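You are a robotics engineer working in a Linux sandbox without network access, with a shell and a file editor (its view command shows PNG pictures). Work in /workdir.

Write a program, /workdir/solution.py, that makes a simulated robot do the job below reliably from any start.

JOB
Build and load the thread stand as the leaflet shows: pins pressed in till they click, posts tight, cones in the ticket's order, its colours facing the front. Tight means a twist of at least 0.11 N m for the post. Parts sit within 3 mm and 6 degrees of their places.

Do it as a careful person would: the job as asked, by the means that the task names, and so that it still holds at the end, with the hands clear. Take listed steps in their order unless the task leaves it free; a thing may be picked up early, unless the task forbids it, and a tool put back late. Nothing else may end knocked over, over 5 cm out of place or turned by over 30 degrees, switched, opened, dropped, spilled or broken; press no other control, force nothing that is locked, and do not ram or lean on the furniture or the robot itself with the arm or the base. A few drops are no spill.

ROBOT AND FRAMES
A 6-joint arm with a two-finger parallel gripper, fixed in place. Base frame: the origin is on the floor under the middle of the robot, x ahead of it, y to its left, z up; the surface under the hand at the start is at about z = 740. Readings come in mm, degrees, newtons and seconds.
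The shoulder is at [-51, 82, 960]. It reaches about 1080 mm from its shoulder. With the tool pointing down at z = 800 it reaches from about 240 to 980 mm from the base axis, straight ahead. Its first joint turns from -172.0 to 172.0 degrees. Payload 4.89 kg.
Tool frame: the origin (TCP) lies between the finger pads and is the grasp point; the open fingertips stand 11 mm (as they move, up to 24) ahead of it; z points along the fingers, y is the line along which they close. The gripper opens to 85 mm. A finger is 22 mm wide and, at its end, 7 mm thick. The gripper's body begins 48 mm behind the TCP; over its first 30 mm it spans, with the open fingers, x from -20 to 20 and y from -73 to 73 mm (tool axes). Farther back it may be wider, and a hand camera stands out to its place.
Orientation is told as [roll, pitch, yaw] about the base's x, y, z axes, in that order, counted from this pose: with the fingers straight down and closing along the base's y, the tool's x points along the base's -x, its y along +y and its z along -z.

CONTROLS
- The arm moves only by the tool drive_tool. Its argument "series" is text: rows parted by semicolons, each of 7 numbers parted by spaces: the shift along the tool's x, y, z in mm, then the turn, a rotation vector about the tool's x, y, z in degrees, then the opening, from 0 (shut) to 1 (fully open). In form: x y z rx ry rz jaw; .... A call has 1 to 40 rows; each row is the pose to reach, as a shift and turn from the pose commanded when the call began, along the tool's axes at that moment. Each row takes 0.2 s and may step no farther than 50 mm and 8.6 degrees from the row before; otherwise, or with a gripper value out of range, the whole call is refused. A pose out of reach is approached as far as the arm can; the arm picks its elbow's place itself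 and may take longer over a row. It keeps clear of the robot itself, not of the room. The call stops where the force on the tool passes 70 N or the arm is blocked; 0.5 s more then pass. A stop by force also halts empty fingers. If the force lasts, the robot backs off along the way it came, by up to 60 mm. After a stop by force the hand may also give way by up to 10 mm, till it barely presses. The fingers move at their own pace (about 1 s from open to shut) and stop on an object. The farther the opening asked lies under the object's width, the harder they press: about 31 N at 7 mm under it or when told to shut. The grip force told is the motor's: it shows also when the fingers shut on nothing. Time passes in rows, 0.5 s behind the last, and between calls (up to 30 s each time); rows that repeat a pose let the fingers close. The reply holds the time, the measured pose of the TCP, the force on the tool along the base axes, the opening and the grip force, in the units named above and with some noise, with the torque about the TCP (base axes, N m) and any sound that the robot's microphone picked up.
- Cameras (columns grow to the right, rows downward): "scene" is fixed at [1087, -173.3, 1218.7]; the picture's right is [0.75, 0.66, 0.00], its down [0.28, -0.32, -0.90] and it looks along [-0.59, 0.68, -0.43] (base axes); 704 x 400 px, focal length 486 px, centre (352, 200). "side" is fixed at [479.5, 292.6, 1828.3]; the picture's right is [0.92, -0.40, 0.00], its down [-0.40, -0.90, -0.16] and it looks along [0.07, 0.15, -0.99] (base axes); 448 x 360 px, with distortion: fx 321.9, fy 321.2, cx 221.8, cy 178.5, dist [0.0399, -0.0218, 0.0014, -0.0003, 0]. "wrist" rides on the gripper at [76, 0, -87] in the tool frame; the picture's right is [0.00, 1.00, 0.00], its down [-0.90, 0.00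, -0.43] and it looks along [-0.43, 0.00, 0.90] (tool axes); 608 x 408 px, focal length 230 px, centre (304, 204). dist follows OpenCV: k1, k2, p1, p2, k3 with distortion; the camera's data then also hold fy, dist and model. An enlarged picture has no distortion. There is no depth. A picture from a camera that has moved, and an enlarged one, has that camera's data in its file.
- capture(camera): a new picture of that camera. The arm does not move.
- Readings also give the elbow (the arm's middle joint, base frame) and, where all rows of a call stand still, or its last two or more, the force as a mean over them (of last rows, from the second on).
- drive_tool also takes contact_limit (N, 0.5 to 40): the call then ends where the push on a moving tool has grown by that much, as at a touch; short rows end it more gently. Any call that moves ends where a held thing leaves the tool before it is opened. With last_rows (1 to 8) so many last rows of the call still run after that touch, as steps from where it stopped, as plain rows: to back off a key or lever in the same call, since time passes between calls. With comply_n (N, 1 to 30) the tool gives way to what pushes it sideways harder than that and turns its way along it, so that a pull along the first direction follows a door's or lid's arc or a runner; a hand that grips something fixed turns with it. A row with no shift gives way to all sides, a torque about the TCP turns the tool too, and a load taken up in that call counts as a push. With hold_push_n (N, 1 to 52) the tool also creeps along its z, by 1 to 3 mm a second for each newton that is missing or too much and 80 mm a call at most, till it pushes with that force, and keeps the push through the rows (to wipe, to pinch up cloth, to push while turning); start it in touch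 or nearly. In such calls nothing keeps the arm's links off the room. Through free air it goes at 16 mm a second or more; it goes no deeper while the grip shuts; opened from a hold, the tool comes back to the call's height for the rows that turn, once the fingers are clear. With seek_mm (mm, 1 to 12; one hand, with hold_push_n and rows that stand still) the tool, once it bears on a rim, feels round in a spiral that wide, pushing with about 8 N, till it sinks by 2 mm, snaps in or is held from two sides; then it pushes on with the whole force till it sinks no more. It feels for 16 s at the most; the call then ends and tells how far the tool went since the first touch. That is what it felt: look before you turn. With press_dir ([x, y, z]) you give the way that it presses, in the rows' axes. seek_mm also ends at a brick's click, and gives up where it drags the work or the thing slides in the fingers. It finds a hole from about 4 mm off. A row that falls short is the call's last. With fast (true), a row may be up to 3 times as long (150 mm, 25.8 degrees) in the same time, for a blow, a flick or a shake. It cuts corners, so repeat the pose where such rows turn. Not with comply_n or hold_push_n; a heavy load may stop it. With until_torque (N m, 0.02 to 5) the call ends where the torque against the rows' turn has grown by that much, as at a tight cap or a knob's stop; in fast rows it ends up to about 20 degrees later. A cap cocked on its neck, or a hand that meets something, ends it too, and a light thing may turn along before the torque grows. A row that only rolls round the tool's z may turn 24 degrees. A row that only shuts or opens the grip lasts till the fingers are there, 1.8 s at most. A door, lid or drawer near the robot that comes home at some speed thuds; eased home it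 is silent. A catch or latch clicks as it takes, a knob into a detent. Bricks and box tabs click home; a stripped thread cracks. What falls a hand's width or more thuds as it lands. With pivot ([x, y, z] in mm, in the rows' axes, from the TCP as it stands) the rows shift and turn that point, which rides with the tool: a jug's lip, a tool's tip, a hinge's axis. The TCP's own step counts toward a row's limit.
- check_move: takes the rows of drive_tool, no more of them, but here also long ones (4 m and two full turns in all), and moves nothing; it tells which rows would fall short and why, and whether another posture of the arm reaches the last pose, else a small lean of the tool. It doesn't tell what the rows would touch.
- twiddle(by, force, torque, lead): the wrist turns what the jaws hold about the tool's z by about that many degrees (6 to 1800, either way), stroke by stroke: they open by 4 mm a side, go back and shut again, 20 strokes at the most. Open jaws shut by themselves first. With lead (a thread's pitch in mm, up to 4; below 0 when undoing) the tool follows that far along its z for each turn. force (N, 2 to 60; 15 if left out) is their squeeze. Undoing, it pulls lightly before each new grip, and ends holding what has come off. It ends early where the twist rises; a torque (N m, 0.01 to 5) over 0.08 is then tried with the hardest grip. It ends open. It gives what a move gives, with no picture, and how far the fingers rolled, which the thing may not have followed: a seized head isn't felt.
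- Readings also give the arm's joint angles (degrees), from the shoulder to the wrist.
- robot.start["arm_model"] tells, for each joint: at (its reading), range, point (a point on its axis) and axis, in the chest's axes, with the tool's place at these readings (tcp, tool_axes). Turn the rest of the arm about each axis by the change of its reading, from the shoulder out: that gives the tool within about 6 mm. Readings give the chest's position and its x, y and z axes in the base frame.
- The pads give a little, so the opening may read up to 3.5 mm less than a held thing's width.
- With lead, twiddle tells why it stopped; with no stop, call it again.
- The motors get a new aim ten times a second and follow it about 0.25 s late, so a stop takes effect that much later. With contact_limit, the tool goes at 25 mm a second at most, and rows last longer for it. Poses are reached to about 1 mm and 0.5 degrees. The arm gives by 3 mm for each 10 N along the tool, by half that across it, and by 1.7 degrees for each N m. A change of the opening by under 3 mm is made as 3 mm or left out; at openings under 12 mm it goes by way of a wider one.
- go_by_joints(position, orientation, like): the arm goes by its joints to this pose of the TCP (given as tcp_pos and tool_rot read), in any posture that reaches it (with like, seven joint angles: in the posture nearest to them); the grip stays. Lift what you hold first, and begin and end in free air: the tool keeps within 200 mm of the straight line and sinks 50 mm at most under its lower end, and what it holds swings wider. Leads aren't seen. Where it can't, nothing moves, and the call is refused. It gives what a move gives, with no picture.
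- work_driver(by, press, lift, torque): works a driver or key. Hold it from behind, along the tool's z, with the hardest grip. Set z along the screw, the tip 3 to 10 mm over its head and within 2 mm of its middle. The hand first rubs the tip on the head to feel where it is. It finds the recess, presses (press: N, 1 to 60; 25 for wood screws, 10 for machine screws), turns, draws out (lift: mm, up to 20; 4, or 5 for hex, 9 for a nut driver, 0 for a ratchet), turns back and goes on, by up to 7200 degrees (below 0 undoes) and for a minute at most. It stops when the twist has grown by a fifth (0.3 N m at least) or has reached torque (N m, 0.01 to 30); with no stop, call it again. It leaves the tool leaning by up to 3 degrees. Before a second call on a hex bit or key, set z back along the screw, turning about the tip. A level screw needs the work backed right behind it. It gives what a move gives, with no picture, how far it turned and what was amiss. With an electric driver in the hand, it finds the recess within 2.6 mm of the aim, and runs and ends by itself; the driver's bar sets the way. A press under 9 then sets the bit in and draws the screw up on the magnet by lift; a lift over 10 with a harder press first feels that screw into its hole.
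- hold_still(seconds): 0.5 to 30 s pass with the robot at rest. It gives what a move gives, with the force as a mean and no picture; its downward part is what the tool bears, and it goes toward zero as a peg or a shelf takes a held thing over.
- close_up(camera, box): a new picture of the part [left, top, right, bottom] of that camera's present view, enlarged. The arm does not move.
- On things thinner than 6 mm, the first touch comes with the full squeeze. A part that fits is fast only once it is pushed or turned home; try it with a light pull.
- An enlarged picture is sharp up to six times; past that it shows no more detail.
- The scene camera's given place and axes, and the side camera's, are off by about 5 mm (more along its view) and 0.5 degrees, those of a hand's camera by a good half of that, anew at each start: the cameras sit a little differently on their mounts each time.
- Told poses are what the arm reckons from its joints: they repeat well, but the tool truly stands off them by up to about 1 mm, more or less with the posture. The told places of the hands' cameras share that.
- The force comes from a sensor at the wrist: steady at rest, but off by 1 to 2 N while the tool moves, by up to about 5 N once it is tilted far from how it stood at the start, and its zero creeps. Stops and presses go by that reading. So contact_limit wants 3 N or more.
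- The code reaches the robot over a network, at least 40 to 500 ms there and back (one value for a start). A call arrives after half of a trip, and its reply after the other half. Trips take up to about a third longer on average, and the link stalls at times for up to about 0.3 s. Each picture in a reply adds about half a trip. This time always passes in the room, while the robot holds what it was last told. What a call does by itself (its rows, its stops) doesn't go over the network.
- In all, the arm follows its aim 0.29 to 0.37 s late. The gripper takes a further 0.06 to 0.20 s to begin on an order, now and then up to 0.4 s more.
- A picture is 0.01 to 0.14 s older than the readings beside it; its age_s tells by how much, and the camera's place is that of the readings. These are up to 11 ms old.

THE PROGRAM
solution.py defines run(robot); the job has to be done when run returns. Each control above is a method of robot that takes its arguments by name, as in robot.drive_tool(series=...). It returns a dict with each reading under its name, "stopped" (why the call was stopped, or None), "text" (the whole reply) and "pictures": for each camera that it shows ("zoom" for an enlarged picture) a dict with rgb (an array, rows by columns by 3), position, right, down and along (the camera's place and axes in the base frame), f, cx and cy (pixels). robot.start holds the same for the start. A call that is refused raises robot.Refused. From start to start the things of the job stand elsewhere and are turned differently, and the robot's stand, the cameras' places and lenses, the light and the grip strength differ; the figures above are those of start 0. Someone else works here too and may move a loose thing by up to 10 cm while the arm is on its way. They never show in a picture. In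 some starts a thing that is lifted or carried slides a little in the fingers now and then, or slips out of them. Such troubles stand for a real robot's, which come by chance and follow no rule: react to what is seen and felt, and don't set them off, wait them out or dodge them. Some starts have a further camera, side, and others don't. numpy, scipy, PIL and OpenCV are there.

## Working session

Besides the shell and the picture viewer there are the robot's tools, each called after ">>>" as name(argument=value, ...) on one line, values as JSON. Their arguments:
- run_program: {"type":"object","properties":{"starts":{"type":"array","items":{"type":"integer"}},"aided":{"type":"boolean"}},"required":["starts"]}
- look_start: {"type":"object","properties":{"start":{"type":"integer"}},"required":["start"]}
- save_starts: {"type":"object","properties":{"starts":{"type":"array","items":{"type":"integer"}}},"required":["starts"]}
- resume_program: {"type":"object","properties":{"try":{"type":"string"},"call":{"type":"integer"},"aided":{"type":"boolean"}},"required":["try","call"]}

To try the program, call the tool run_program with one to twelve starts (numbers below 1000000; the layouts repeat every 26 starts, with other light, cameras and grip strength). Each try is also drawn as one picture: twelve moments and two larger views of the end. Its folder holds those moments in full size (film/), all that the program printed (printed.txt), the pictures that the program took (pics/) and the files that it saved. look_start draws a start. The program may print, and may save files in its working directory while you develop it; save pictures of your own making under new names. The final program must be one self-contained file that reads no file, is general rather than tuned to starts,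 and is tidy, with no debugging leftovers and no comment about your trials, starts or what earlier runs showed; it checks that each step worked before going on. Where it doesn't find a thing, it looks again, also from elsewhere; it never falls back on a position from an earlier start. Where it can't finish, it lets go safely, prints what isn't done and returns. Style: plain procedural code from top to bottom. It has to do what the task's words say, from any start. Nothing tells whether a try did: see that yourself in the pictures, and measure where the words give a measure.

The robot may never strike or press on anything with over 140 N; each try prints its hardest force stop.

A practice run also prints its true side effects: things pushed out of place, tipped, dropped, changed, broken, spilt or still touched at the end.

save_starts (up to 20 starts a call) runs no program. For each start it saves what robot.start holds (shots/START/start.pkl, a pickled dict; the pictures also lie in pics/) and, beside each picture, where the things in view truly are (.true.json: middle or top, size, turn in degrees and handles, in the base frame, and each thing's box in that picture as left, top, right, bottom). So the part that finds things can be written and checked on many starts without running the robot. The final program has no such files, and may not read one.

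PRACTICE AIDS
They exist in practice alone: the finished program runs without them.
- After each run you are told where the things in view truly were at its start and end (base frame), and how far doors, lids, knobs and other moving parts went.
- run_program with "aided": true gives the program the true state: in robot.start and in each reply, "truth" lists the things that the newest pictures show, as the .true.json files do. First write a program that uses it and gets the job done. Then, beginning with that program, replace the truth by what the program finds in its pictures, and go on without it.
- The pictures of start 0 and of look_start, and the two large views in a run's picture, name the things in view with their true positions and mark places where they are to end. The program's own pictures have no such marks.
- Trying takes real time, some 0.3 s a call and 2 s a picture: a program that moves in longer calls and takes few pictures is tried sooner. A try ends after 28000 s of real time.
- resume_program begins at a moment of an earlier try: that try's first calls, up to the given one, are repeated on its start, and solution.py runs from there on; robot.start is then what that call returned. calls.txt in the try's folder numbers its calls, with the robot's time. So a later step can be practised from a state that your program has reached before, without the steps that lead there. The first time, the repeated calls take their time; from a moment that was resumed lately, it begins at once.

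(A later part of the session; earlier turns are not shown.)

View /tmp/m.png

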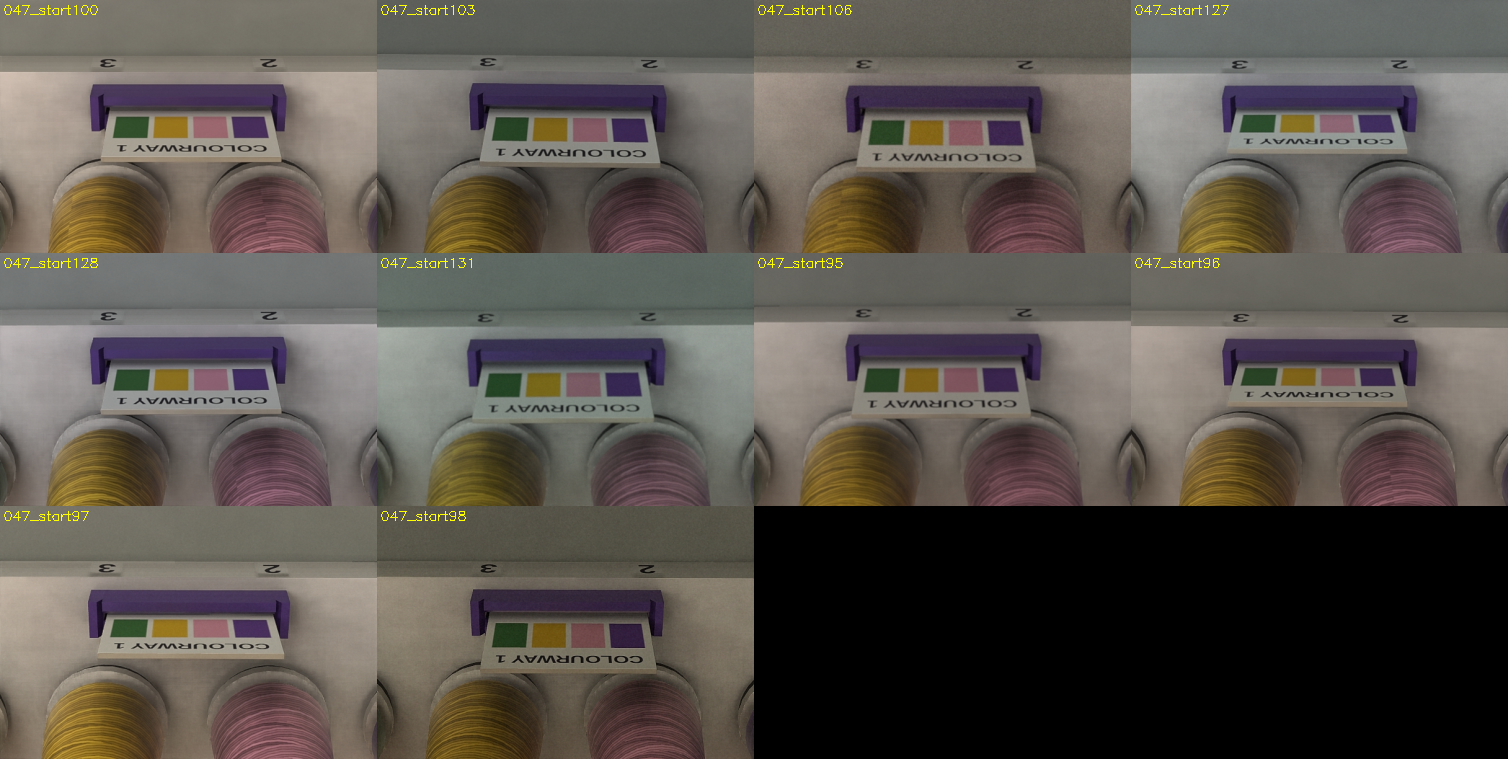

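View /workdir/runs/047_start97/film.png

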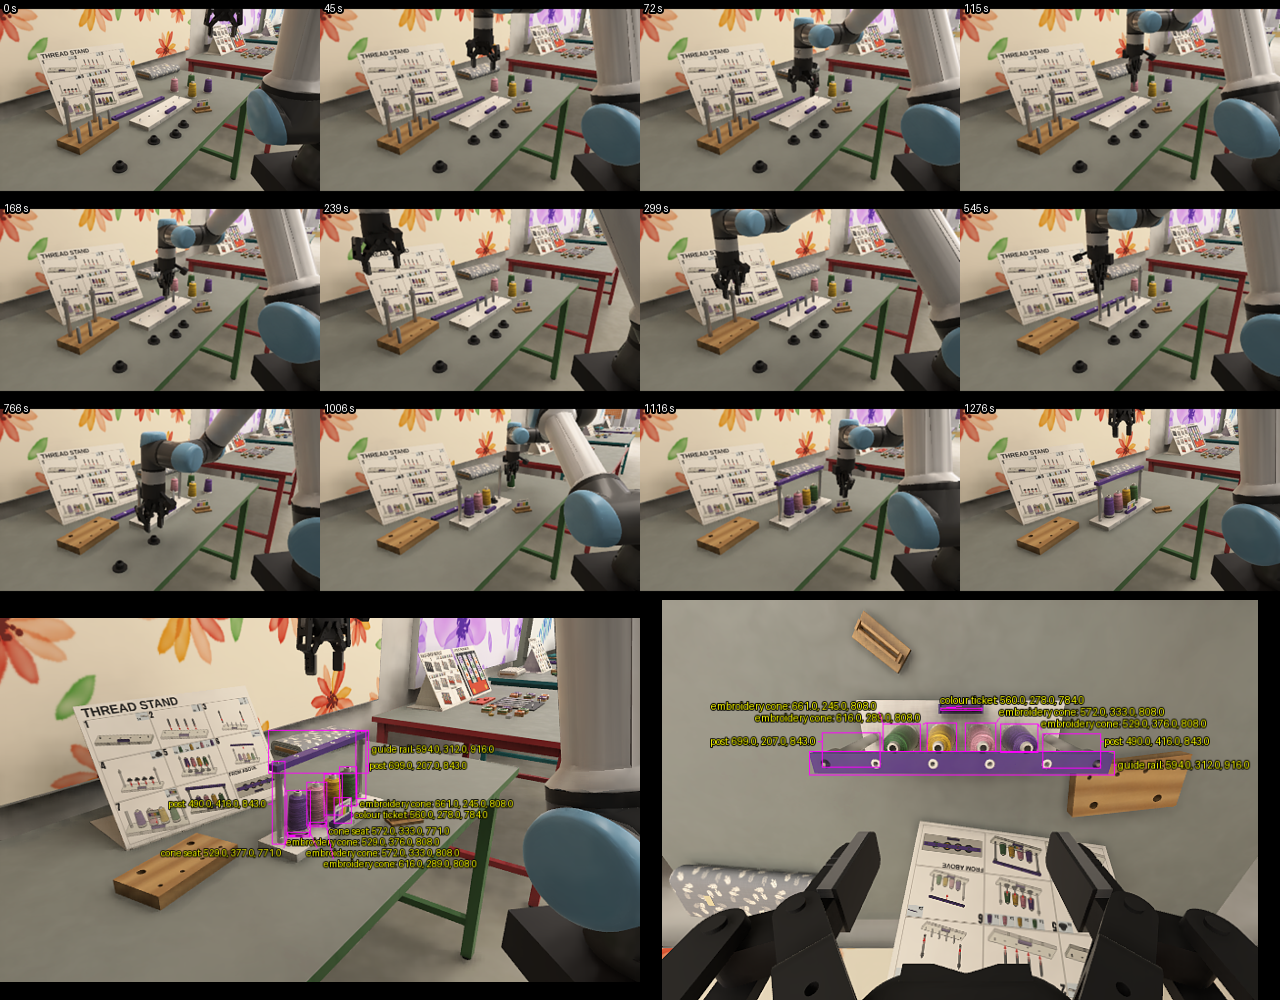

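>>> run_program(starts=[107,109,110,111,112,113,114,115,116,130,134,143])

```text
start 107: the program ran to its end; ended at 1153 s after 393 calls; force stops 0; side effects: none; picture: runs/048_start107/film.png
truly, at the start (base frame, mm): cone seat middle [355.0, 552.0, 751.0], turned 26.0 degrees; embroidery cone middle [765.0, 105.0, 783.0], turned -65.0 degrees; cone seat middle [251.0, 551.0, 751.0], turned 164.0 degrees; embroidery cone middle [826.0, 338.0, 783.0], turned -24.0 degrees; cone seat middle [485.0, 377.0, 751.0], turned 148.0 degrees; embroidery cone middle [739.0, 207.0, 783.0], turned -32.0 degrees; cone seat middle [369.0, 454.0, 751.0], turned 155.0 degrees; embroidery cone middle [845.0, 250.0, 783.0], turned -30.0 degrees; guide rail middle [658.0, 507.0, 746.0], turned -49.0 degrees; colour ticket middle [564.0, 259.0, 772.0], turned -83.0 degrees; spool pin middle [288.0, 725.0, 788.0], turned -37.0 degrees; spool pin middle [328.0, 695.0, 788.0], turned -37.0 degrees; spool pin middle [367.0, 665.0, 788.0], turned -37.0 degrees; spool pin middle [407.0, 634.0, 788.0], turned -37.0 degrees; post middle [336.0, 764.0, 826.0], turned -37.0 degrees; post middle [432.0, 691.0, 826.0], turned -37.0 degrees
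truly, at the end (base frame, mm): cone seat middle [660.0, 386.0, 771.0], turned 56.0 degrees; embroidery cone middle [528.0, 518.0, 808.0], turned -125.0 degrees; cone seat middle [616.0, 430.0, 771.0], turned 165.0 degrees; embroidery cone middle [573.0, 474.0, 808.0], turned 21.0 degrees; cone seat middle [572.0, 474.0, 771.0], turned 147.0 degrees; embroidery cone middle [617.0, 430.0, 808.0], turned 12.0 degrees; cone seat middle [529.0, 518.0, 771.0], turned 140.0 degrees; embroidery cone middle [661.0, 386.0, 808.0], turned 29.0 degrees; guide rail middle [594.0, 453.0, 916.0], turned -45.0 degrees; colour ticket middle [560.0, 420.0, 784.0], turned -45.0 degrees; spool pin middle [528.0, 518.0, 783.0], turned 30.0 degrees; spool pin middle [572.0, 474.0, 783.0], turned -121.0 degrees; spool pin middle [616.0, 430.0, 783.0], turned 31.0 degrees; spool pin middle [660.0, 386.0, 783.0], turned -15.0 degrees; post middle [489.0, 557.0, 843.0], turned -25.0 degrees; post middle [698.0, 348.0, 843.0], turned -27.0 degrees
Done.

start 109: the program ran to its end; ended at 1047 s after 387 calls; force stops 0; side effects: none; picture: runs/048_start109/film.png
truly, at the start (base frame, mm): cone seat middle [181.0, 588.0, 751.0], turned 87.0 degrees; embroidery cone middle [616.0, 102.0, 783.0], turned -63.0 degrees; cone seat middle [446.0, 791.0, 751.0], turned -121.0 degrees; embroidery cone middle [790.0, 233.0, 783.0], turned 155.0 degrees; cone seat middle [543.0, 623.0, 751.0], turned -151.0 degrees; embroidery cone middle [722.0, 187.0, 783.0], turned -33.0 degrees; cone seat middle [237.0, 481.0, 751.0], turned -58.0 degrees; embroidery cone middle [895.0, 202.0, 783.0], turned -66.0 degrees; guide rail middle [735.0, 439.0, 746.0], turned 137.0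 degrees; colour ticket middle [576.0, 198.0, 772.0], turned -45.0 degrees; spool pin middle [306.0, 695.0, 788.0], turned -45.0 degrees; spool pin middle [341.0, 659.0, 788.0], turned -45.0 degrees; spool pin middle [376.0, 624.0, 788.0], turned -45.0 degrees; spool pin middle [412.0, 588.0, 788.0], turned -45.0 degrees; post middle [359.0, 726.0, 826.0], turned -45.0 degrees; post middle [443.0, 641.0, 826.0], turned -45.0 degrees
truly, at the end (base frame, mm): cone seat middle [572.0, 404.0, 771.0], turned 87.0 degrees; embroidery cone middle [528.0, 448.0, 808.0], turned -123.0 degrees; cone seat middle [660.0, 316.0, 771.0], turned -91.0 degrees; embroidery cone middle [572.0, 404.0, 808.0], turned -101.0 degrees; cone seat middle [616.0, 360.0, 771.0], turned -150.0 degrees; embroidery cone middle [616.0, 360.0, 808.0], turned -93.0 degrees; cone seat middle [528.0, 448.0, 771.0], turned -28.0 degrees; embroidery cone middle [660.0, 316.0, 808.0], turned -6.0 degrees; guide rail middle [594.0, 383.0, 916.0], turned -45.0 degrees; colour ticket middle [564.0, 350.0, 784.0], turned -45.0 degrees; spool pin middle [529.0, 448.0, 783.0], turned -75.0 degrees; spool pin middle [572.0, 404.0, 783.0], turned -120.0 degrees; spool pin middle [616.0, 360.0, 783.0], turned 30.0 degrees; spool pin middle [660.0, 316.0, 783.0], turned -105.0 degrees; post middle [490.0, 487.0, 843.0], turned -45.0 degrees; post middle [699.0, 278.0, 843.0], turned -27.0 degrees
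Trying again: the cone is not where it was seen
Done.

start 110: the program ran to its end; ended at 1080 s after 351 calls; force stops 0; side effects: none; picture: runs/048_start110/film.png
truly, at the start (base frame, mm): cone seat middle [225.0, 572.0, 751.0], turned 79.0 degrees; embroidery cone middle [731.0, -22.0, 783.0], turned -51.0 degrees; cone seat middle [481.0, 312.0, 751.0], turned -177.0 degrees; embroidery cone middle [828.0, 205.0, 783.0], turned 21.0 degrees; cone seat middle [287.0, 488.0, 751.0], turned 78.0 degrees; embroidery cone middle [712.0, 96.0, 783.0], turned 106.0 degrees; cone seat middle [386.0, 417.0, 751.0], turned -162.0 degrees; embroidery cone middle [916.0, 155.0, 783.0], turned -83.0 degrees; guide rail middle [750.0, 388.0, 746.0], turned -41.0 degrees; colour ticket middle [563.0, 250.0, 772.0], turned -48.0 degrees; spool pin middle [367.0, 648.0, 788.0], turned -57.0 degrees; spool pin middle [394.0, 606.0, 788.0], turned -57.0 degrees; spool pin middle [421.0, 564.0, 788.0], turned -57.0 degrees; spool pin middle [449.0, 522.0, 788.0], turned -57.0 degrees; post middle [425.0, 668.0, 826.0], turned -57.0 degrees; post middle [491.0, 567.0, 826.0], turned -57.0 degrees
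truly, at the end (base frame, mm): cone seat middle [695.0, 281.0, 771.0], turned 94.0 degrees; embroidery cone middle [781.0, -58.0, 783.0], turned -52.0 degrees; cone seat middle [563.0, 412.0, 771.0], turned 138.0 degrees; embroidery cone middle [828.0, 205.0, 783.0], turned 21.0 degrees; cone seat middle [650.0, 324.0, 771.0], turned 78.0 degrees; embroidery cone middle [712.0, 96.0, 783.0], turned 106.0 degrees; cone seat middle [607.0, 368.0, 771.0], turned -177.0 degrees; embroidery cone middle [916.0, 155.0, 783.0], turned -83.0 degrees; guide rail middle [750.0, 388.0, 746.0], turned -41.0 degrees; colour ticket middle [563.0, 250.0, 772.0], turned -48.0 degrees; spool pin middle [563.0, 412.0, 783.0], turned -90.0 degrees; spool pin middle [607.0, 368.0, 783.0], turned -121.0 degrees; spool pin middle [651.0, 324.0, 783.0], turned 29.0 degrees; spool pin middle [695.0, 281.0, 783.0], turned -120.0 degrees; post middle [524.0, 451.0, 843.0], turned -56.0 degrees; post middle [734.0, 242.0, 843.0], turned -57.0 degrees
Trying again: the cone is not where it was seen
Trying again: the cone is not where it was seen
Not done: cones, rail, ticket (the cone that fell was not found).

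start 111: the program ran to its end; ended at 1507 s after 581 calls; force stops 0; side effects: none; picture: runs/048_start111/film.png
truly, at the start (base frame, mm): cone seat middle [200.0, 440.0, 751.0], turned 50.0 degrees; embroidery cone middle [825.0, -58.0, 783.0], turned -50.0 degrees; cone seat middle [518.0, 198.0, 751.0], turned -143.0 degrees; embroidery cone middle [851.0, 177.0, 783.0], turned 22.0 degrees; cone seat middle [375.0, 303.0, 751.0], turned 13.0 degrees; embroidery cone middle [669.0, 37.0, 783.0], turned 51.0 degrees; cone seat middle [450.0, 250.0, 751.0], turned 27.0 degrees; embroidery cone middle [769.0, 40.0, 783.0], turned -21.0 degrees; guide rail middle [695.0, 327.0, 746.0], turned -47.0 degrees; colour ticket middle [574.0, 95.0, 772.0], turned -51.0 degrees; spool pin middle [388.0, 598.0, 788.0], turned -72.0 degrees; spool pin middle [404.0, 550.0, 788.0], turned -72.0 degrees; spool pin middle [419.0, 502.0, 788.0], turned -72.0 degrees; spool pin middle [434.0, 455.0, 788.0], turned -72.0 degrees; post middle [450.0, 602.0, 826.0], turned -72.0 degrees; post middle [487.0, 487.0, 826.0], turned -72.0 degrees
truly, at the end (base frame, mm): cone seat middle [607.0, 298.0, 771.0], turned 33.0 degrees; embroidery cone middle [563.0, 342.0, 808.0], turned -113.0 degrees; cone seat middle [695.0, 209.0, 771.0], turned 171.0 degrees; embroidery cone middle [608.0, 297.0, 808.0], turned 68.0 degrees; cone seat middle [563.0, 341.0, 771.0], turned 43.0 degrees; embroidery cone middle [651.0, 254.0, 808.0], turned 6.0 degrees; cone seat middle [651.0, 253.0, 771.0], turned 28.0 degrees; embroidery cone middle [696.0, 209.0, 808.0], turned 41.0 degrees; guide rail middle [629.0, 275.0, 916.0], turned 135.0 degrees; colour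 ticket middle [596.0, 242.0, 784.0], turned -45.0 degrees; spool pin middle [563.0, 341.0, 783.0], turned -90.0 degrees; spool pin middle [607.0, 297.0, 783.0], turned -120.0 degrees; spool pin middle [651.0, 253.0, 783.0], turned -150.0 degrees; spool pin middle [695.0, 209.0, 783.0], turned -105.0 degrees; post middle [524.0, 380.0, 843.0], turned -70.0 degrees; post middle [733.0, 171.0, 843.0], turned -71.0 degrees
Trying again: the ticket missed its slot
Trying again: the ticket missed its slot
Trying again: the ticket slipped out of the fingers
Trying again: the ticket missed its slot
Done.

start 112: the program ran to its end; ended at 1074 s after 370 calls; force stops 0; side effects: none; picture: runs/048_start112/film.png
truly, at the start (base frame, mm): cone seat middle [413.0, 601.0, 751.0], turned -37.0 degrees; embroidery cone middle [683.0, 197.0, 783.0], turned -31.0 degrees; cone seat middle [429.0, 449.0, 751.0], turned -17.0 degrees; embroidery cone middle [835.0, 345.0, 783.0], turned -47.0 degrees; cone seat middle [283.0, 732.0, 751.0], turned -80.0 degrees; embroidery cone middle [766.0, 286.0, 783.0], turned -34.0 degrees; cone seat middle [296.0, 574.0, 751.0], turned -48.0 degrees; embroidery cone middle [903.0, 234.0, 783.0], turned -158.0 degrees; guide rail middle [774.0, 527.0, 746.0], turned 132.0 degrees; colour ticket middle [601.0, 294.0, 772.0], turned -46.0 degrees; spool pin middle [399.0, 831.0, 788.0], turned -73.0 degrees; spool pin middle [414.0, 783.0, 788.0], turned -73.0 degrees; spool pin middle [429.0, 736.0, 788.0], turned -73.0 degrees; spool pin middle [444.0, 688.0, 788.0], turned -73.0 degrees; post middle [461.0, 835.0, 826.0], turned -73.0 degrees; post middle [497.0, 720.0, 826.0], turned -73.0 degrees
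truly, at the end (base frame, mm): cone seat middle [652.0, 466.0, 771.0], turned -37.0 degrees; embroidery cone middle [564.0, 553.0, 808.0], turned -76.0 degrees; cone seat middle [564.0, 553.0, 771.0], turned 12.0 degrees; embroidery cone middle [607.0, 510.0, 808.0], turned -3.0 degrees; cone seat middle [695.0, 423.0, 771.0], turned -110.0 degrees; embroidery cone middle [652.0, 466.0, 808.0], turned -63.0 degrees; cone seat middle [607.0, 510.0, 771.0], turned -48.0 degrees; embroidery cone middle [695.0, 422.0, 808.0], turned -103.0 degrees; guide rail middle [629.0, 488.0, 916.0], turned 135.0 degrees; colour ticket middle [595.0, 455.0, 784.0], turned -45.0 degrees; spool pin middle [563.0, 554.0, 783.0], turned -90.0 degrees; spool pin middle [607.0, 510.0, 783.0], turned -122.0 degrees; spool pin middle [651.0, 466.0, 783.0], turned -149.0 degrees; spool pin middle [695.0, 422.0, 783.0], turned -105.0 degrees; post middle [525.0, 592.0, 843.0], turned -74.0 degrees; post middle [734.0, 383.0, 843.0], turned -75.0 degrees
Done.

start 113: the program ran to its end; ended at 1018 s after 367 calls; force stops 0; side effects: none; picture: runs/048_start113/film.png
truly, at the start (base frame, mm): cone seat middle [213.0, 622.0, 751.0], turned -162.0 degrees; embroidery cone middle [690.0, 48.0, 783.0], turned -35.0 degrees; cone seat middle [512.0, 694.0, 751.0], turned 55.0 degrees; embroidery cone middle [895.0, 247.0, 783.0], turned -16.0 degrees; cone seat middle [466.0, 337.0, 751.0], turned 91.0 degrees; embroidery cone middle [586.0, 103.0, 783.0], turned -55.0 degrees; cone seat middle [471.0, 232.0, 751.0], turned 144.0 degrees; embroidery cone middle [833.0, 117.0, 783.0], turned -33.0 degrees; guide rail middle [762.0, 422.0, 746.0], turned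 -51.0 degrees; colour ticket middle [575.0, 234.0, 772.0], turned -23.0 degrees; spool pin middle [349.0, 585.0, 788.0], turned -33.0 degrees; spool pin middle [391.0, 558.0, 788.0], turned -33.0 degrees; spool pin middle [433.0, 531.0, 788.0], turned -33.0 degrees; spool pin middle [475.0, 504.0, 788.0], turned -33.0 degrees; post middle [394.0, 628.0, 826.0], turned -33.0 degrees; post middle [495.0, 563.0, 826.0], turned -33.0 degrees
truly, at the end (base frame, mm): cone seat middle [652.0, 325.0, 771.0], turned -162.0 degrees; embroidery cone middle [563.0, 412.0, 808.0], turned -95.0 degrees; cone seat middle [696.0, 281.0, 771.0], turned 11.0 degrees; embroidery cone middle [608.0, 368.0, 808.0], turned -61.0 degrees; cone seat middle [608.0, 368.0, 771.0], turned 91.0 degrees; embroidery cone middle [652.0, 324.0, 808.0], turned -101.0 degrees; cone seat middle [564.0, 412.0, 771.0], turned 129.0 degrees; embroidery cone middle [696.0, 280.0, 808.0], turned 26.0 degrees; guide rail middle [630.0, 347.0, 916.0], turned -45.0 degrees; colour ticket middle [597.0, 313.0, 784.0], turned -45.0 degrees; spool pin middle [608.0, 369.0, 783.0], turned -91.0 degrees; spool pin middle [696.0, 281.0, 783.0], turned 59.0 degrees; spool pin middle [652.0, 325.0, 783.0], turned 45.0 degrees; spool pin middle [564.0, 412.0, 783.0], turned 0.0 degrees; post middle [735.0, 242.0, 843.0], turned -29.0 degrees; post middle [525.0, 451.0, 843.0], turned -27.0 degrees
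Done.

start 114: the program ran to its end; ended at 1079 s after 390 calls; force stops 0; side effects: none; picture: runs/048_start114/film.png
truly, at the start (base frame, mm): cone seat middle [196.0, 476.0, 751.0], turned 130.0 degrees; embroidery cone middle [613.0, 29.0, 783.0], turned -56.0 degrees; cone seat middle [278.0, 377.0, 751.0], turned 149.0 degrees; embroidery cone middle [795.0, 175.0, 783.0], turned -47.0 degrees; cone seat middle [271.0, 678.0, 751.0], turned -123.0 degrees; embroidery cone middle [684.0, 86.0, 783.0], turned -91.0 degrees; cone seat middle [443.0, 174.0, 751.0], turned -61.0 degrees; embroidery cone middle [790.0, 33.0, 783.0], turned -38.0 degrees; guide rail middle [756.0, 323.0, 746.0], turned 135.0 degrees; colour ticket middle [565.0, 203.0, 772.0], turned -44.0 degrees; spool pin middle [389.0, 632.0, 788.0], turned -45.0 degrees; spool pin middle [425.0, 596.0, 788.0], turned -45.0 degrees; spool pin middle [460.0, 561.0, 788.0], turned -45.0 degrees; spool pin middle [496.0, 526.0, 788.0], turned -45.0 degrees; post middle [442.0, 664.0, 826.0], turned -45.0 degrees; post middle [527.0, 579.0, 826.0], turned -45.0 degrees
truly, at the end (base frame, mm): cone seat middle [615.0, 289.0, 771.0], turned 116.0 degrees; embroidery cone middle [528.0, 378.0, 808.0], turned -116.0 degrees; cone seat middle [572.0, 333.0, 771.0], turned 142.0 degrees; embroidery cone middle [572.0, 333.0, 808.0], turned -93.0 degrees; cone seat middle [660.0, 245.0, 771.0], turned -153.0 degrees; embroidery cone middle [616.0, 289.0, 808.0], turned -136.0 degrees; cone seat middle [528.0, 377.0, 771.0], turned -31.0 degrees; embroidery cone middle [660.0, 245.0, 808.0], turned 22.0 degrees; guide rail middle [594.0, 311.0, 916.0], turned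 -45.0 degrees; colour ticket middle [562.0, 278.0, 784.0], turned -45.0 degrees; spool pin middle [528.0, 377.0, 783.0], turned 15.0 degrees; spool pin middle [572.0, 333.0, 783.0], turned -120.0 degrees; spool pin middle [616.0, 289.0, 783.0], turned 45.0 degrees; spool pin middle [659.0, 245.0, 783.0], turned -105.0 degrees; post middle [489.0, 416.0, 843.0], turned -41.0 degrees; post middle [698.0, 206.0, 843.0], turned -41.0 degrees
Done.

start 115: the program ran to its end; ended at 1954 s after 713 calls; force stops 0; side effects: none; picture: runs/048_start115/film.png
truly, at the start (base frame, mm): cone seat middle [276.0, 591.0, 751.0], turned -17.0 degrees; embroidery cone middle [707.0, 111.0, 783.0], turned -151.0 degrees; cone seat middle [159.0, 762.0, 751.0], turned -122.0 degrees; embroidery cone middle [859.0, 374.0, 783.0], turned -52.0 degrees; cone seat middle [360.0, 484.0, 751.0], turned 167.0 degrees; embroidery cone middle [690.0, 237.0, 783.0], turned -31.0 degrees; cone seat middle [200.0, 661.0, 751.0], turned 5.0 degrees; embroidery cone middle [939.0, 310.0, 783.0], turned 38.0 degrees; guide rail middle [663.0, 497.0, 746.0], turned -48.0 degrees; colour ticket middle [600.0, 287.0, 772.0], turned -35.0 degrees; spool pin middle [334.0, 779.0, 788.0], turned -32.0 degrees; spool pin middle [376.0, 752.0, 788.0], turned -32.0 degrees; spool pin middle [418.0, 725.0, 788.0], turned -32.0 degrees; spool pin middle [461.0, 698.0, 788.0], turned -32.0 degrees; post middle [379.0, 821.0, 826.0], turned -32.0 degrees; post middle [480.0, 757.0, 826.0], turned -32.0 degrees
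truly, at the end (base frame, mm): cone seat middle [572.0, 474.0, 771.0], turned -17.0 degrees; embroidery cone middle [661.0, 387.0, 808.0], turned -91.0 degrees; cone seat middle [660.0, 386.0, 771.0], turned -168.0 degrees; embroidery cone middle [572.0, 475.0, 808.0], turned -7.0 degrees; cone seat middle [529.0, 518.0, 771.0], turned 153.0 degrees; embroidery cone middle [530.0, 518.0, 808.0], turned -92.0 degrees; cone seat middle [616.0, 430.0, 771.0], turned 3.0 degrees; embroidery cone middle [616.0, 430.0, 808.0], turned 98.0 degrees; guide rail middle [594.0, 453.0, 916.0], turned -45.0 degrees; colour ticket middle [561.0, 418.0, 784.0], turned -45.0 degrees; spool pin middle [529.0, 518.0, 783.0], turned -75.0 degrees; spool pin middle [573.0, 474.0, 783.0], turned -120.0 degrees; spool pin middle [616.0, 431.0, 783.0], turned 30.0 degrees; spool pin middle [660.0, 387.0, 783.0], turned 0.0 degrees; post middle [490.0, 557.0, 843.0], turned -27.0 degrees; post middle [699.0, 348.0, 843.0], turned -26.0 degrees
Trying again: the seat is not where it was seen
Trying again: the ticket does not show its colours in the slot
Trying again: the fingers did not close on the ticket
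Trying again: the fingers did not close on the ticket
Trying again: the fingers did not close on the ticket
Not done: ticket (the ticket that fell was not found).

start 116: the program ran to its end; ended at 1176 s after 383 calls; force stops 0; side effects: none; picture: runs/048_start116/film.png
truly, at the start (base frame, mm): cone seat middle [447.0, 331.0, 751.0], turned -13.0 degrees; embroidery cone middle [639.0, 123.0, 783.0], turned -78.0 degrees; cone seat middle [218.0, 561.0, 751.0], turned -125.0 degrees; embroidery cone middle [849.0, 346.0, 783.0], turned -26.0 degrees; cone seat middle [320.0, 400.0, 751.0], turned 141.0 degrees; embroidery cone middle [704.0, 184.0, 783.0], turned -32.0 degrees; cone seat middle [278.0, 495.0, 751.0], turned 1.0 degrees; embroidery cone middle [768.0, 261.0, 783.0], turned -27.0 degrees; guide rail middle [688.0, 493.0, 746.0], turned 130.0 degrees; colour ticket middle [514.0, 256.0, 772.0], turned -24.0 degrees; spool pin middle [289.0, 688.0, 788.0], turned -61.0 degrees; spool pin middle [313.0, 644.0, 788.0], turned -61.0 degrees; spool pin middle [337.0, 600.0, 788.0], turned -61.0 degrees; spool pin middle [361.0, 556.0, 788.0], turned -61.0 degrees; post middle [349.0, 703.0, 826.0], turned -61.0 degrees; post middle [406.0, 598.0, 826.0], turned -61.0 degrees
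truly, at the end (base frame, mm): cone seat middle [537.0, 439.0, 771.0], turned -13.0 degrees; embroidery cone middle [492.0, 483.0, 808.0], turned -137.0 degrees; cone seat middle [624.0, 351.0, 771.0], turned -155.0 degrees; embroidery cone middle [537.0, 439.0, 808.0], turned 19.0 degrees; cone seat middle [493.0, 483.0, 771.0], turned 112.0 degrees; embroidery cone middle [581.0, 395.0, 808.0], turned -50.0 degrees; cone seat middle [580.0, 395.0, 771.0], turned 1.0 degrees; embroidery cone middle [624.0, 351.0, 808.0], turned 32.0 degrees; guide rail middle [559.0, 417.0, 916.0], turned 135.0 degrees; colour ticket middle [527.0, 384.0, 784.0], turned -45.0 degrees; spool pin middle [493.0, 483.0, 783.0], turned -75.0 degrees; spool pin middle [537.0, 439.0, 783.0], turned -120.0 degrees; spool pin middle [581.0, 395.0, 783.0], turned -136.0 degrees; spool pin middle [624.0, 351.0, 783.0], turned -120.0 degrees; post middle [454.0, 522.0, 843.0], turned -72.0 degrees; post middle [663.0, 313.0, 843.0], turned -57.0 degrees
Trying again: the cone is not where it was seen
Done.

start 130: the program ran to its end; ended at 1100 s after 384 calls; force stops 0; side effects: none; picture: runs/048_start130/film.png
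truly, at the start (base frame, mm): cone seat middle [364.0, 647.0, 751.0], turned -101.0 degrees; embroidery cone middle [834.0, 222.0, 783.0], turned 48.0 degrees; cone seat middle [190.0, 746.0, 751.0], turned -74.0 degrees; embroidery cone middle [825.0, 421.0, 783.0], turned -34.0 degrees; cone seat middle [436.0, 476.0, 751.0], turned 117.0 degrees; embroidery cone middle [713.0, 293.0, 783.0], turned -99.0 degrees; cone seat middle [310.0, 705.0, 751.0], turned 165.0 degrees; embroidery cone middle [893.0, 315.0, 783.0], turned -93.0 degrees; guide rail middle [706.0, 602.0, 746.0], turned -52.0 degrees; colour ticket middle [527.0, 311.0, 772.0], turned -66.0 degrees; spool pin middle [337.0, 861.0, 788.0], turned -64.0 degrees; spool pin middle [359.0, 816.0, 788.0], turned -64.0 degrees; spool pin middle [381.0, 771.0, 788.0], turned -64.0 degrees; spool pin middle [402.0, 726.0, 788.0], turned -64.0 degrees; post middle [398.0, 874.0, 826.0], turned -64.0 degrees; post middle [450.0, 766.0, 826.0], turned -64.0 degrees
truly, at the end (base frame, mm): cone seat middle [572.0, 545.0, 771.0], turned -85.0 degrees; embroidery cone middle [529.0, 588.0, 808.0], turned -8.0 degrees; cone seat middle [660.0, 457.0, 771.0], turned -103.0 degrees; embroidery cone middle [572.0, 545.0, 808.0], turned -4.0 degrees; cone seat middle [528.0, 589.0, 771.0], turned 147.0 degrees; embroidery cone middle [616.0, 501.0, 808.0], turned -54.0 degrees; cone seat middle [616.0, 501.0, 771.0], turned 165.0 degrees; embroidery cone middle [660.0, 457.0, 808.0], turned -33.0 degrees; guide rail middle [594.0, 523.0, 916.0], turned -45.0 degrees; colour ticket middle [561.0, 491.0, 784.0], turned -45.0 degrees; spool pin middle [529.0, 589.0, 783.0], turned -91.0 degrees; spool pin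 middle [572.0, 545.0, 783.0], turned -120.0 degrees; spool pin middle [616.0, 501.0, 783.0], turned -164.0 degrees; spool pin middle [660.0, 457.0, 783.0], turned -105.0 degrees; post middle [490.0, 627.0, 843.0], turned -57.0 degrees; post middle [699.0, 418.0, 843.0], turned -56.0 degrees
Trying again: the cone is not where it was seen
Done.

start 134: the program ran to its end; ended at 1090 s after 378 calls; force stops 0; side effects: none; picture: runs/048_start134/film.png
truly, at the start (base frame, mm): cone seat middle [308.0, 589.0, 751.0], turned 105.0 degrees; embroidery cone middle [782.0, 149.0, 783.0], turned 56.0 degrees; cone seat middle [442.0, 907.0, 751.0], turned 57.0 degrees; embroidery cone middle [876.0, 393.0, 783.0], turned -26.0 degrees; cone seat middle [324.0, 847.0, 751.0], turned 72.0 degrees; embroidery cone middle [687.0, 217.0, 783.0], turned 25.0 degrees; cone seat middle [425.0, 496.0, 751.0], turned -112.0 degrees; embroidery cone middle [939.0, 342.0, 783.0], turned -72.0 degrees; guide rail middle [718.0, 578.0, 746.0], turned -38.0 degrees; colour ticket middle [514.0, 354.0, 772.0], turned -53.0 degrees; spool pin middle [362.0, 748.0, 788.0], turned -47.0 degrees; spool pin middle [396.0, 712.0, 788.0], turned -47.0 degrees; spool pin middle [430.0, 675.0, 788.0], turned -47.0 degrees; spool pin middle [464.0, 638.0, 788.0], turned -47.0 degrees; post middle [417.0, 778.0, 826.0], turned -47.0 degrees; post middle [498.0, 690.0, 826.0], turned -47.0 degrees
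truly, at the end (base frame, mm): cone seat middle [607.0, 510.0, 771.0], turned 105.0 degrees; embroidery cone middle [563.0, 555.0, 808.0], turned -4.0 degrees; cone seat middle [695.0, 423.0, 771.0], turned 12.0 degrees; embroidery cone middle [607.0, 510.0, 808.0], turned -72.0 degrees; cone seat middle [651.0, 466.0, 771.0], turned 72.0 degrees; embroidery cone middle [652.0, 466.0, 808.0], turned -19.0 degrees; cone seat middle [564.0, 554.0, 771.0], turned -82.0 degrees; embroidery cone middle [694.0, 423.0, 808.0], turned -148.0 degrees; guide rail middle [630.0, 488.0, 916.0], turned -45.0 degrees; colour ticket middle [597.0, 457.0, 784.0], turned -45.0 degrees; spool pin middle [564.0, 554.0, 783.0], turned -76.0 degrees; spool pin middle [607.0, 510.0, 783.0], turned -120.0 degrees; spool pin middle [651.0, 466.0, 783.0], turned 30.0 degrees; spool pin middle [695.0, 422.0, 783.0], turned 1.0 degrees; post middle [525.0, 593.0, 843.0], turned -41.0 degrees; post middle [734.0, 383.0, 843.0], turned -72.0 degrees
Done.

start 143: the program ran to its end; ended at 1151 s after 385 calls; force stops 0; side effects: none; picture: runs/048_start143/film.png
truly, at the start (base frame, mm): cone seat middle [396.0, 493.0, 751.0], turned -40.0 degrees; embroidery cone middle [677.0, 217.0, 783.0], turned -11.0 degrees; cone seat middle [177.0, 687.0, 751.0], turned 10.0 degrees; embroidery cone middle [864.0, 410.0, 783.0], turned -128.0 degrees; cone seat middle [346.0, 607.0, 751.0], turned 61.0 degrees; embroidery cone middle [734.0, 340.0, 783.0], turned -101.0 degrees; cone seat middle [619.0, 314.0, 751.0], turned 70.0 degrees; embroidery cone middle [780.0, 189.0, 783.0], turned -85.0 degrees; guide rail middle [709.0, 624.0, 746.0], turned -47.0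 degrees; colour ticket middle [533.0, 378.0, 772.0], turned -41.0 degrees; spool pin middle [288.0, 775.0, 788.0], turned -20.0 degrees; spool pin middle [335.0, 757.0, 788.0], turned -20.0 degrees; spool pin middle [382.0, 740.0, 788.0], turned -20.0 degrees; spool pin middle [428.0, 722.0, 788.0], turned -20.0 degrees; post middle [323.0, 826.0, 826.0], turned -20.0 degrees; post middle [435.0, 784.0, 826.0], turned -20.0 degrees
truly, at the end (base frame, mm): cone seat middle [528.0, 590.0, 771.0], turned -24.0 degrees; embroidery cone middle [528.0, 589.0, 808.0], turned -71.0 degrees; cone seat middle [660.0, 457.0, 771.0], turned -4.0 degrees; embroidery cone middle [572.0, 545.0, 808.0], turned -172.0 degrees; cone seat middle [616.0, 502.0, 771.0], turned 61.0 degrees; embroidery cone middle [616.0, 502.0, 808.0], turned -71.0 degrees; cone seat middle [572.0, 545.0, 771.0], turned 55.0 degrees; embroidery cone middle [660.0, 458.0, 808.0], turned -9.0 degrees; guide rail middle [594.0, 524.0, 916.0], turned 135.0 degrees; colour ticket middle [562.0, 490.0, 784.0], turned -45.0 degrees; spool pin middle [572.0, 545.0, 783.0], turned 31.0 degrees; spool pin middle [660.0, 458.0, 783.0], turned 61.0 degrees; spool pin middle [616.0, 502.0, 783.0], turned 30.0 degrees; spool pin middle [528.0, 589.0, 783.0], turned -15.0 degrees; post middle [699.0, 419.0, 843.0], turned -29.0 degrees; post middle [489.0, 628.0, 843.0], turned -12.0 degrees
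Trying again: the seat is not where it was seen
Done.
```

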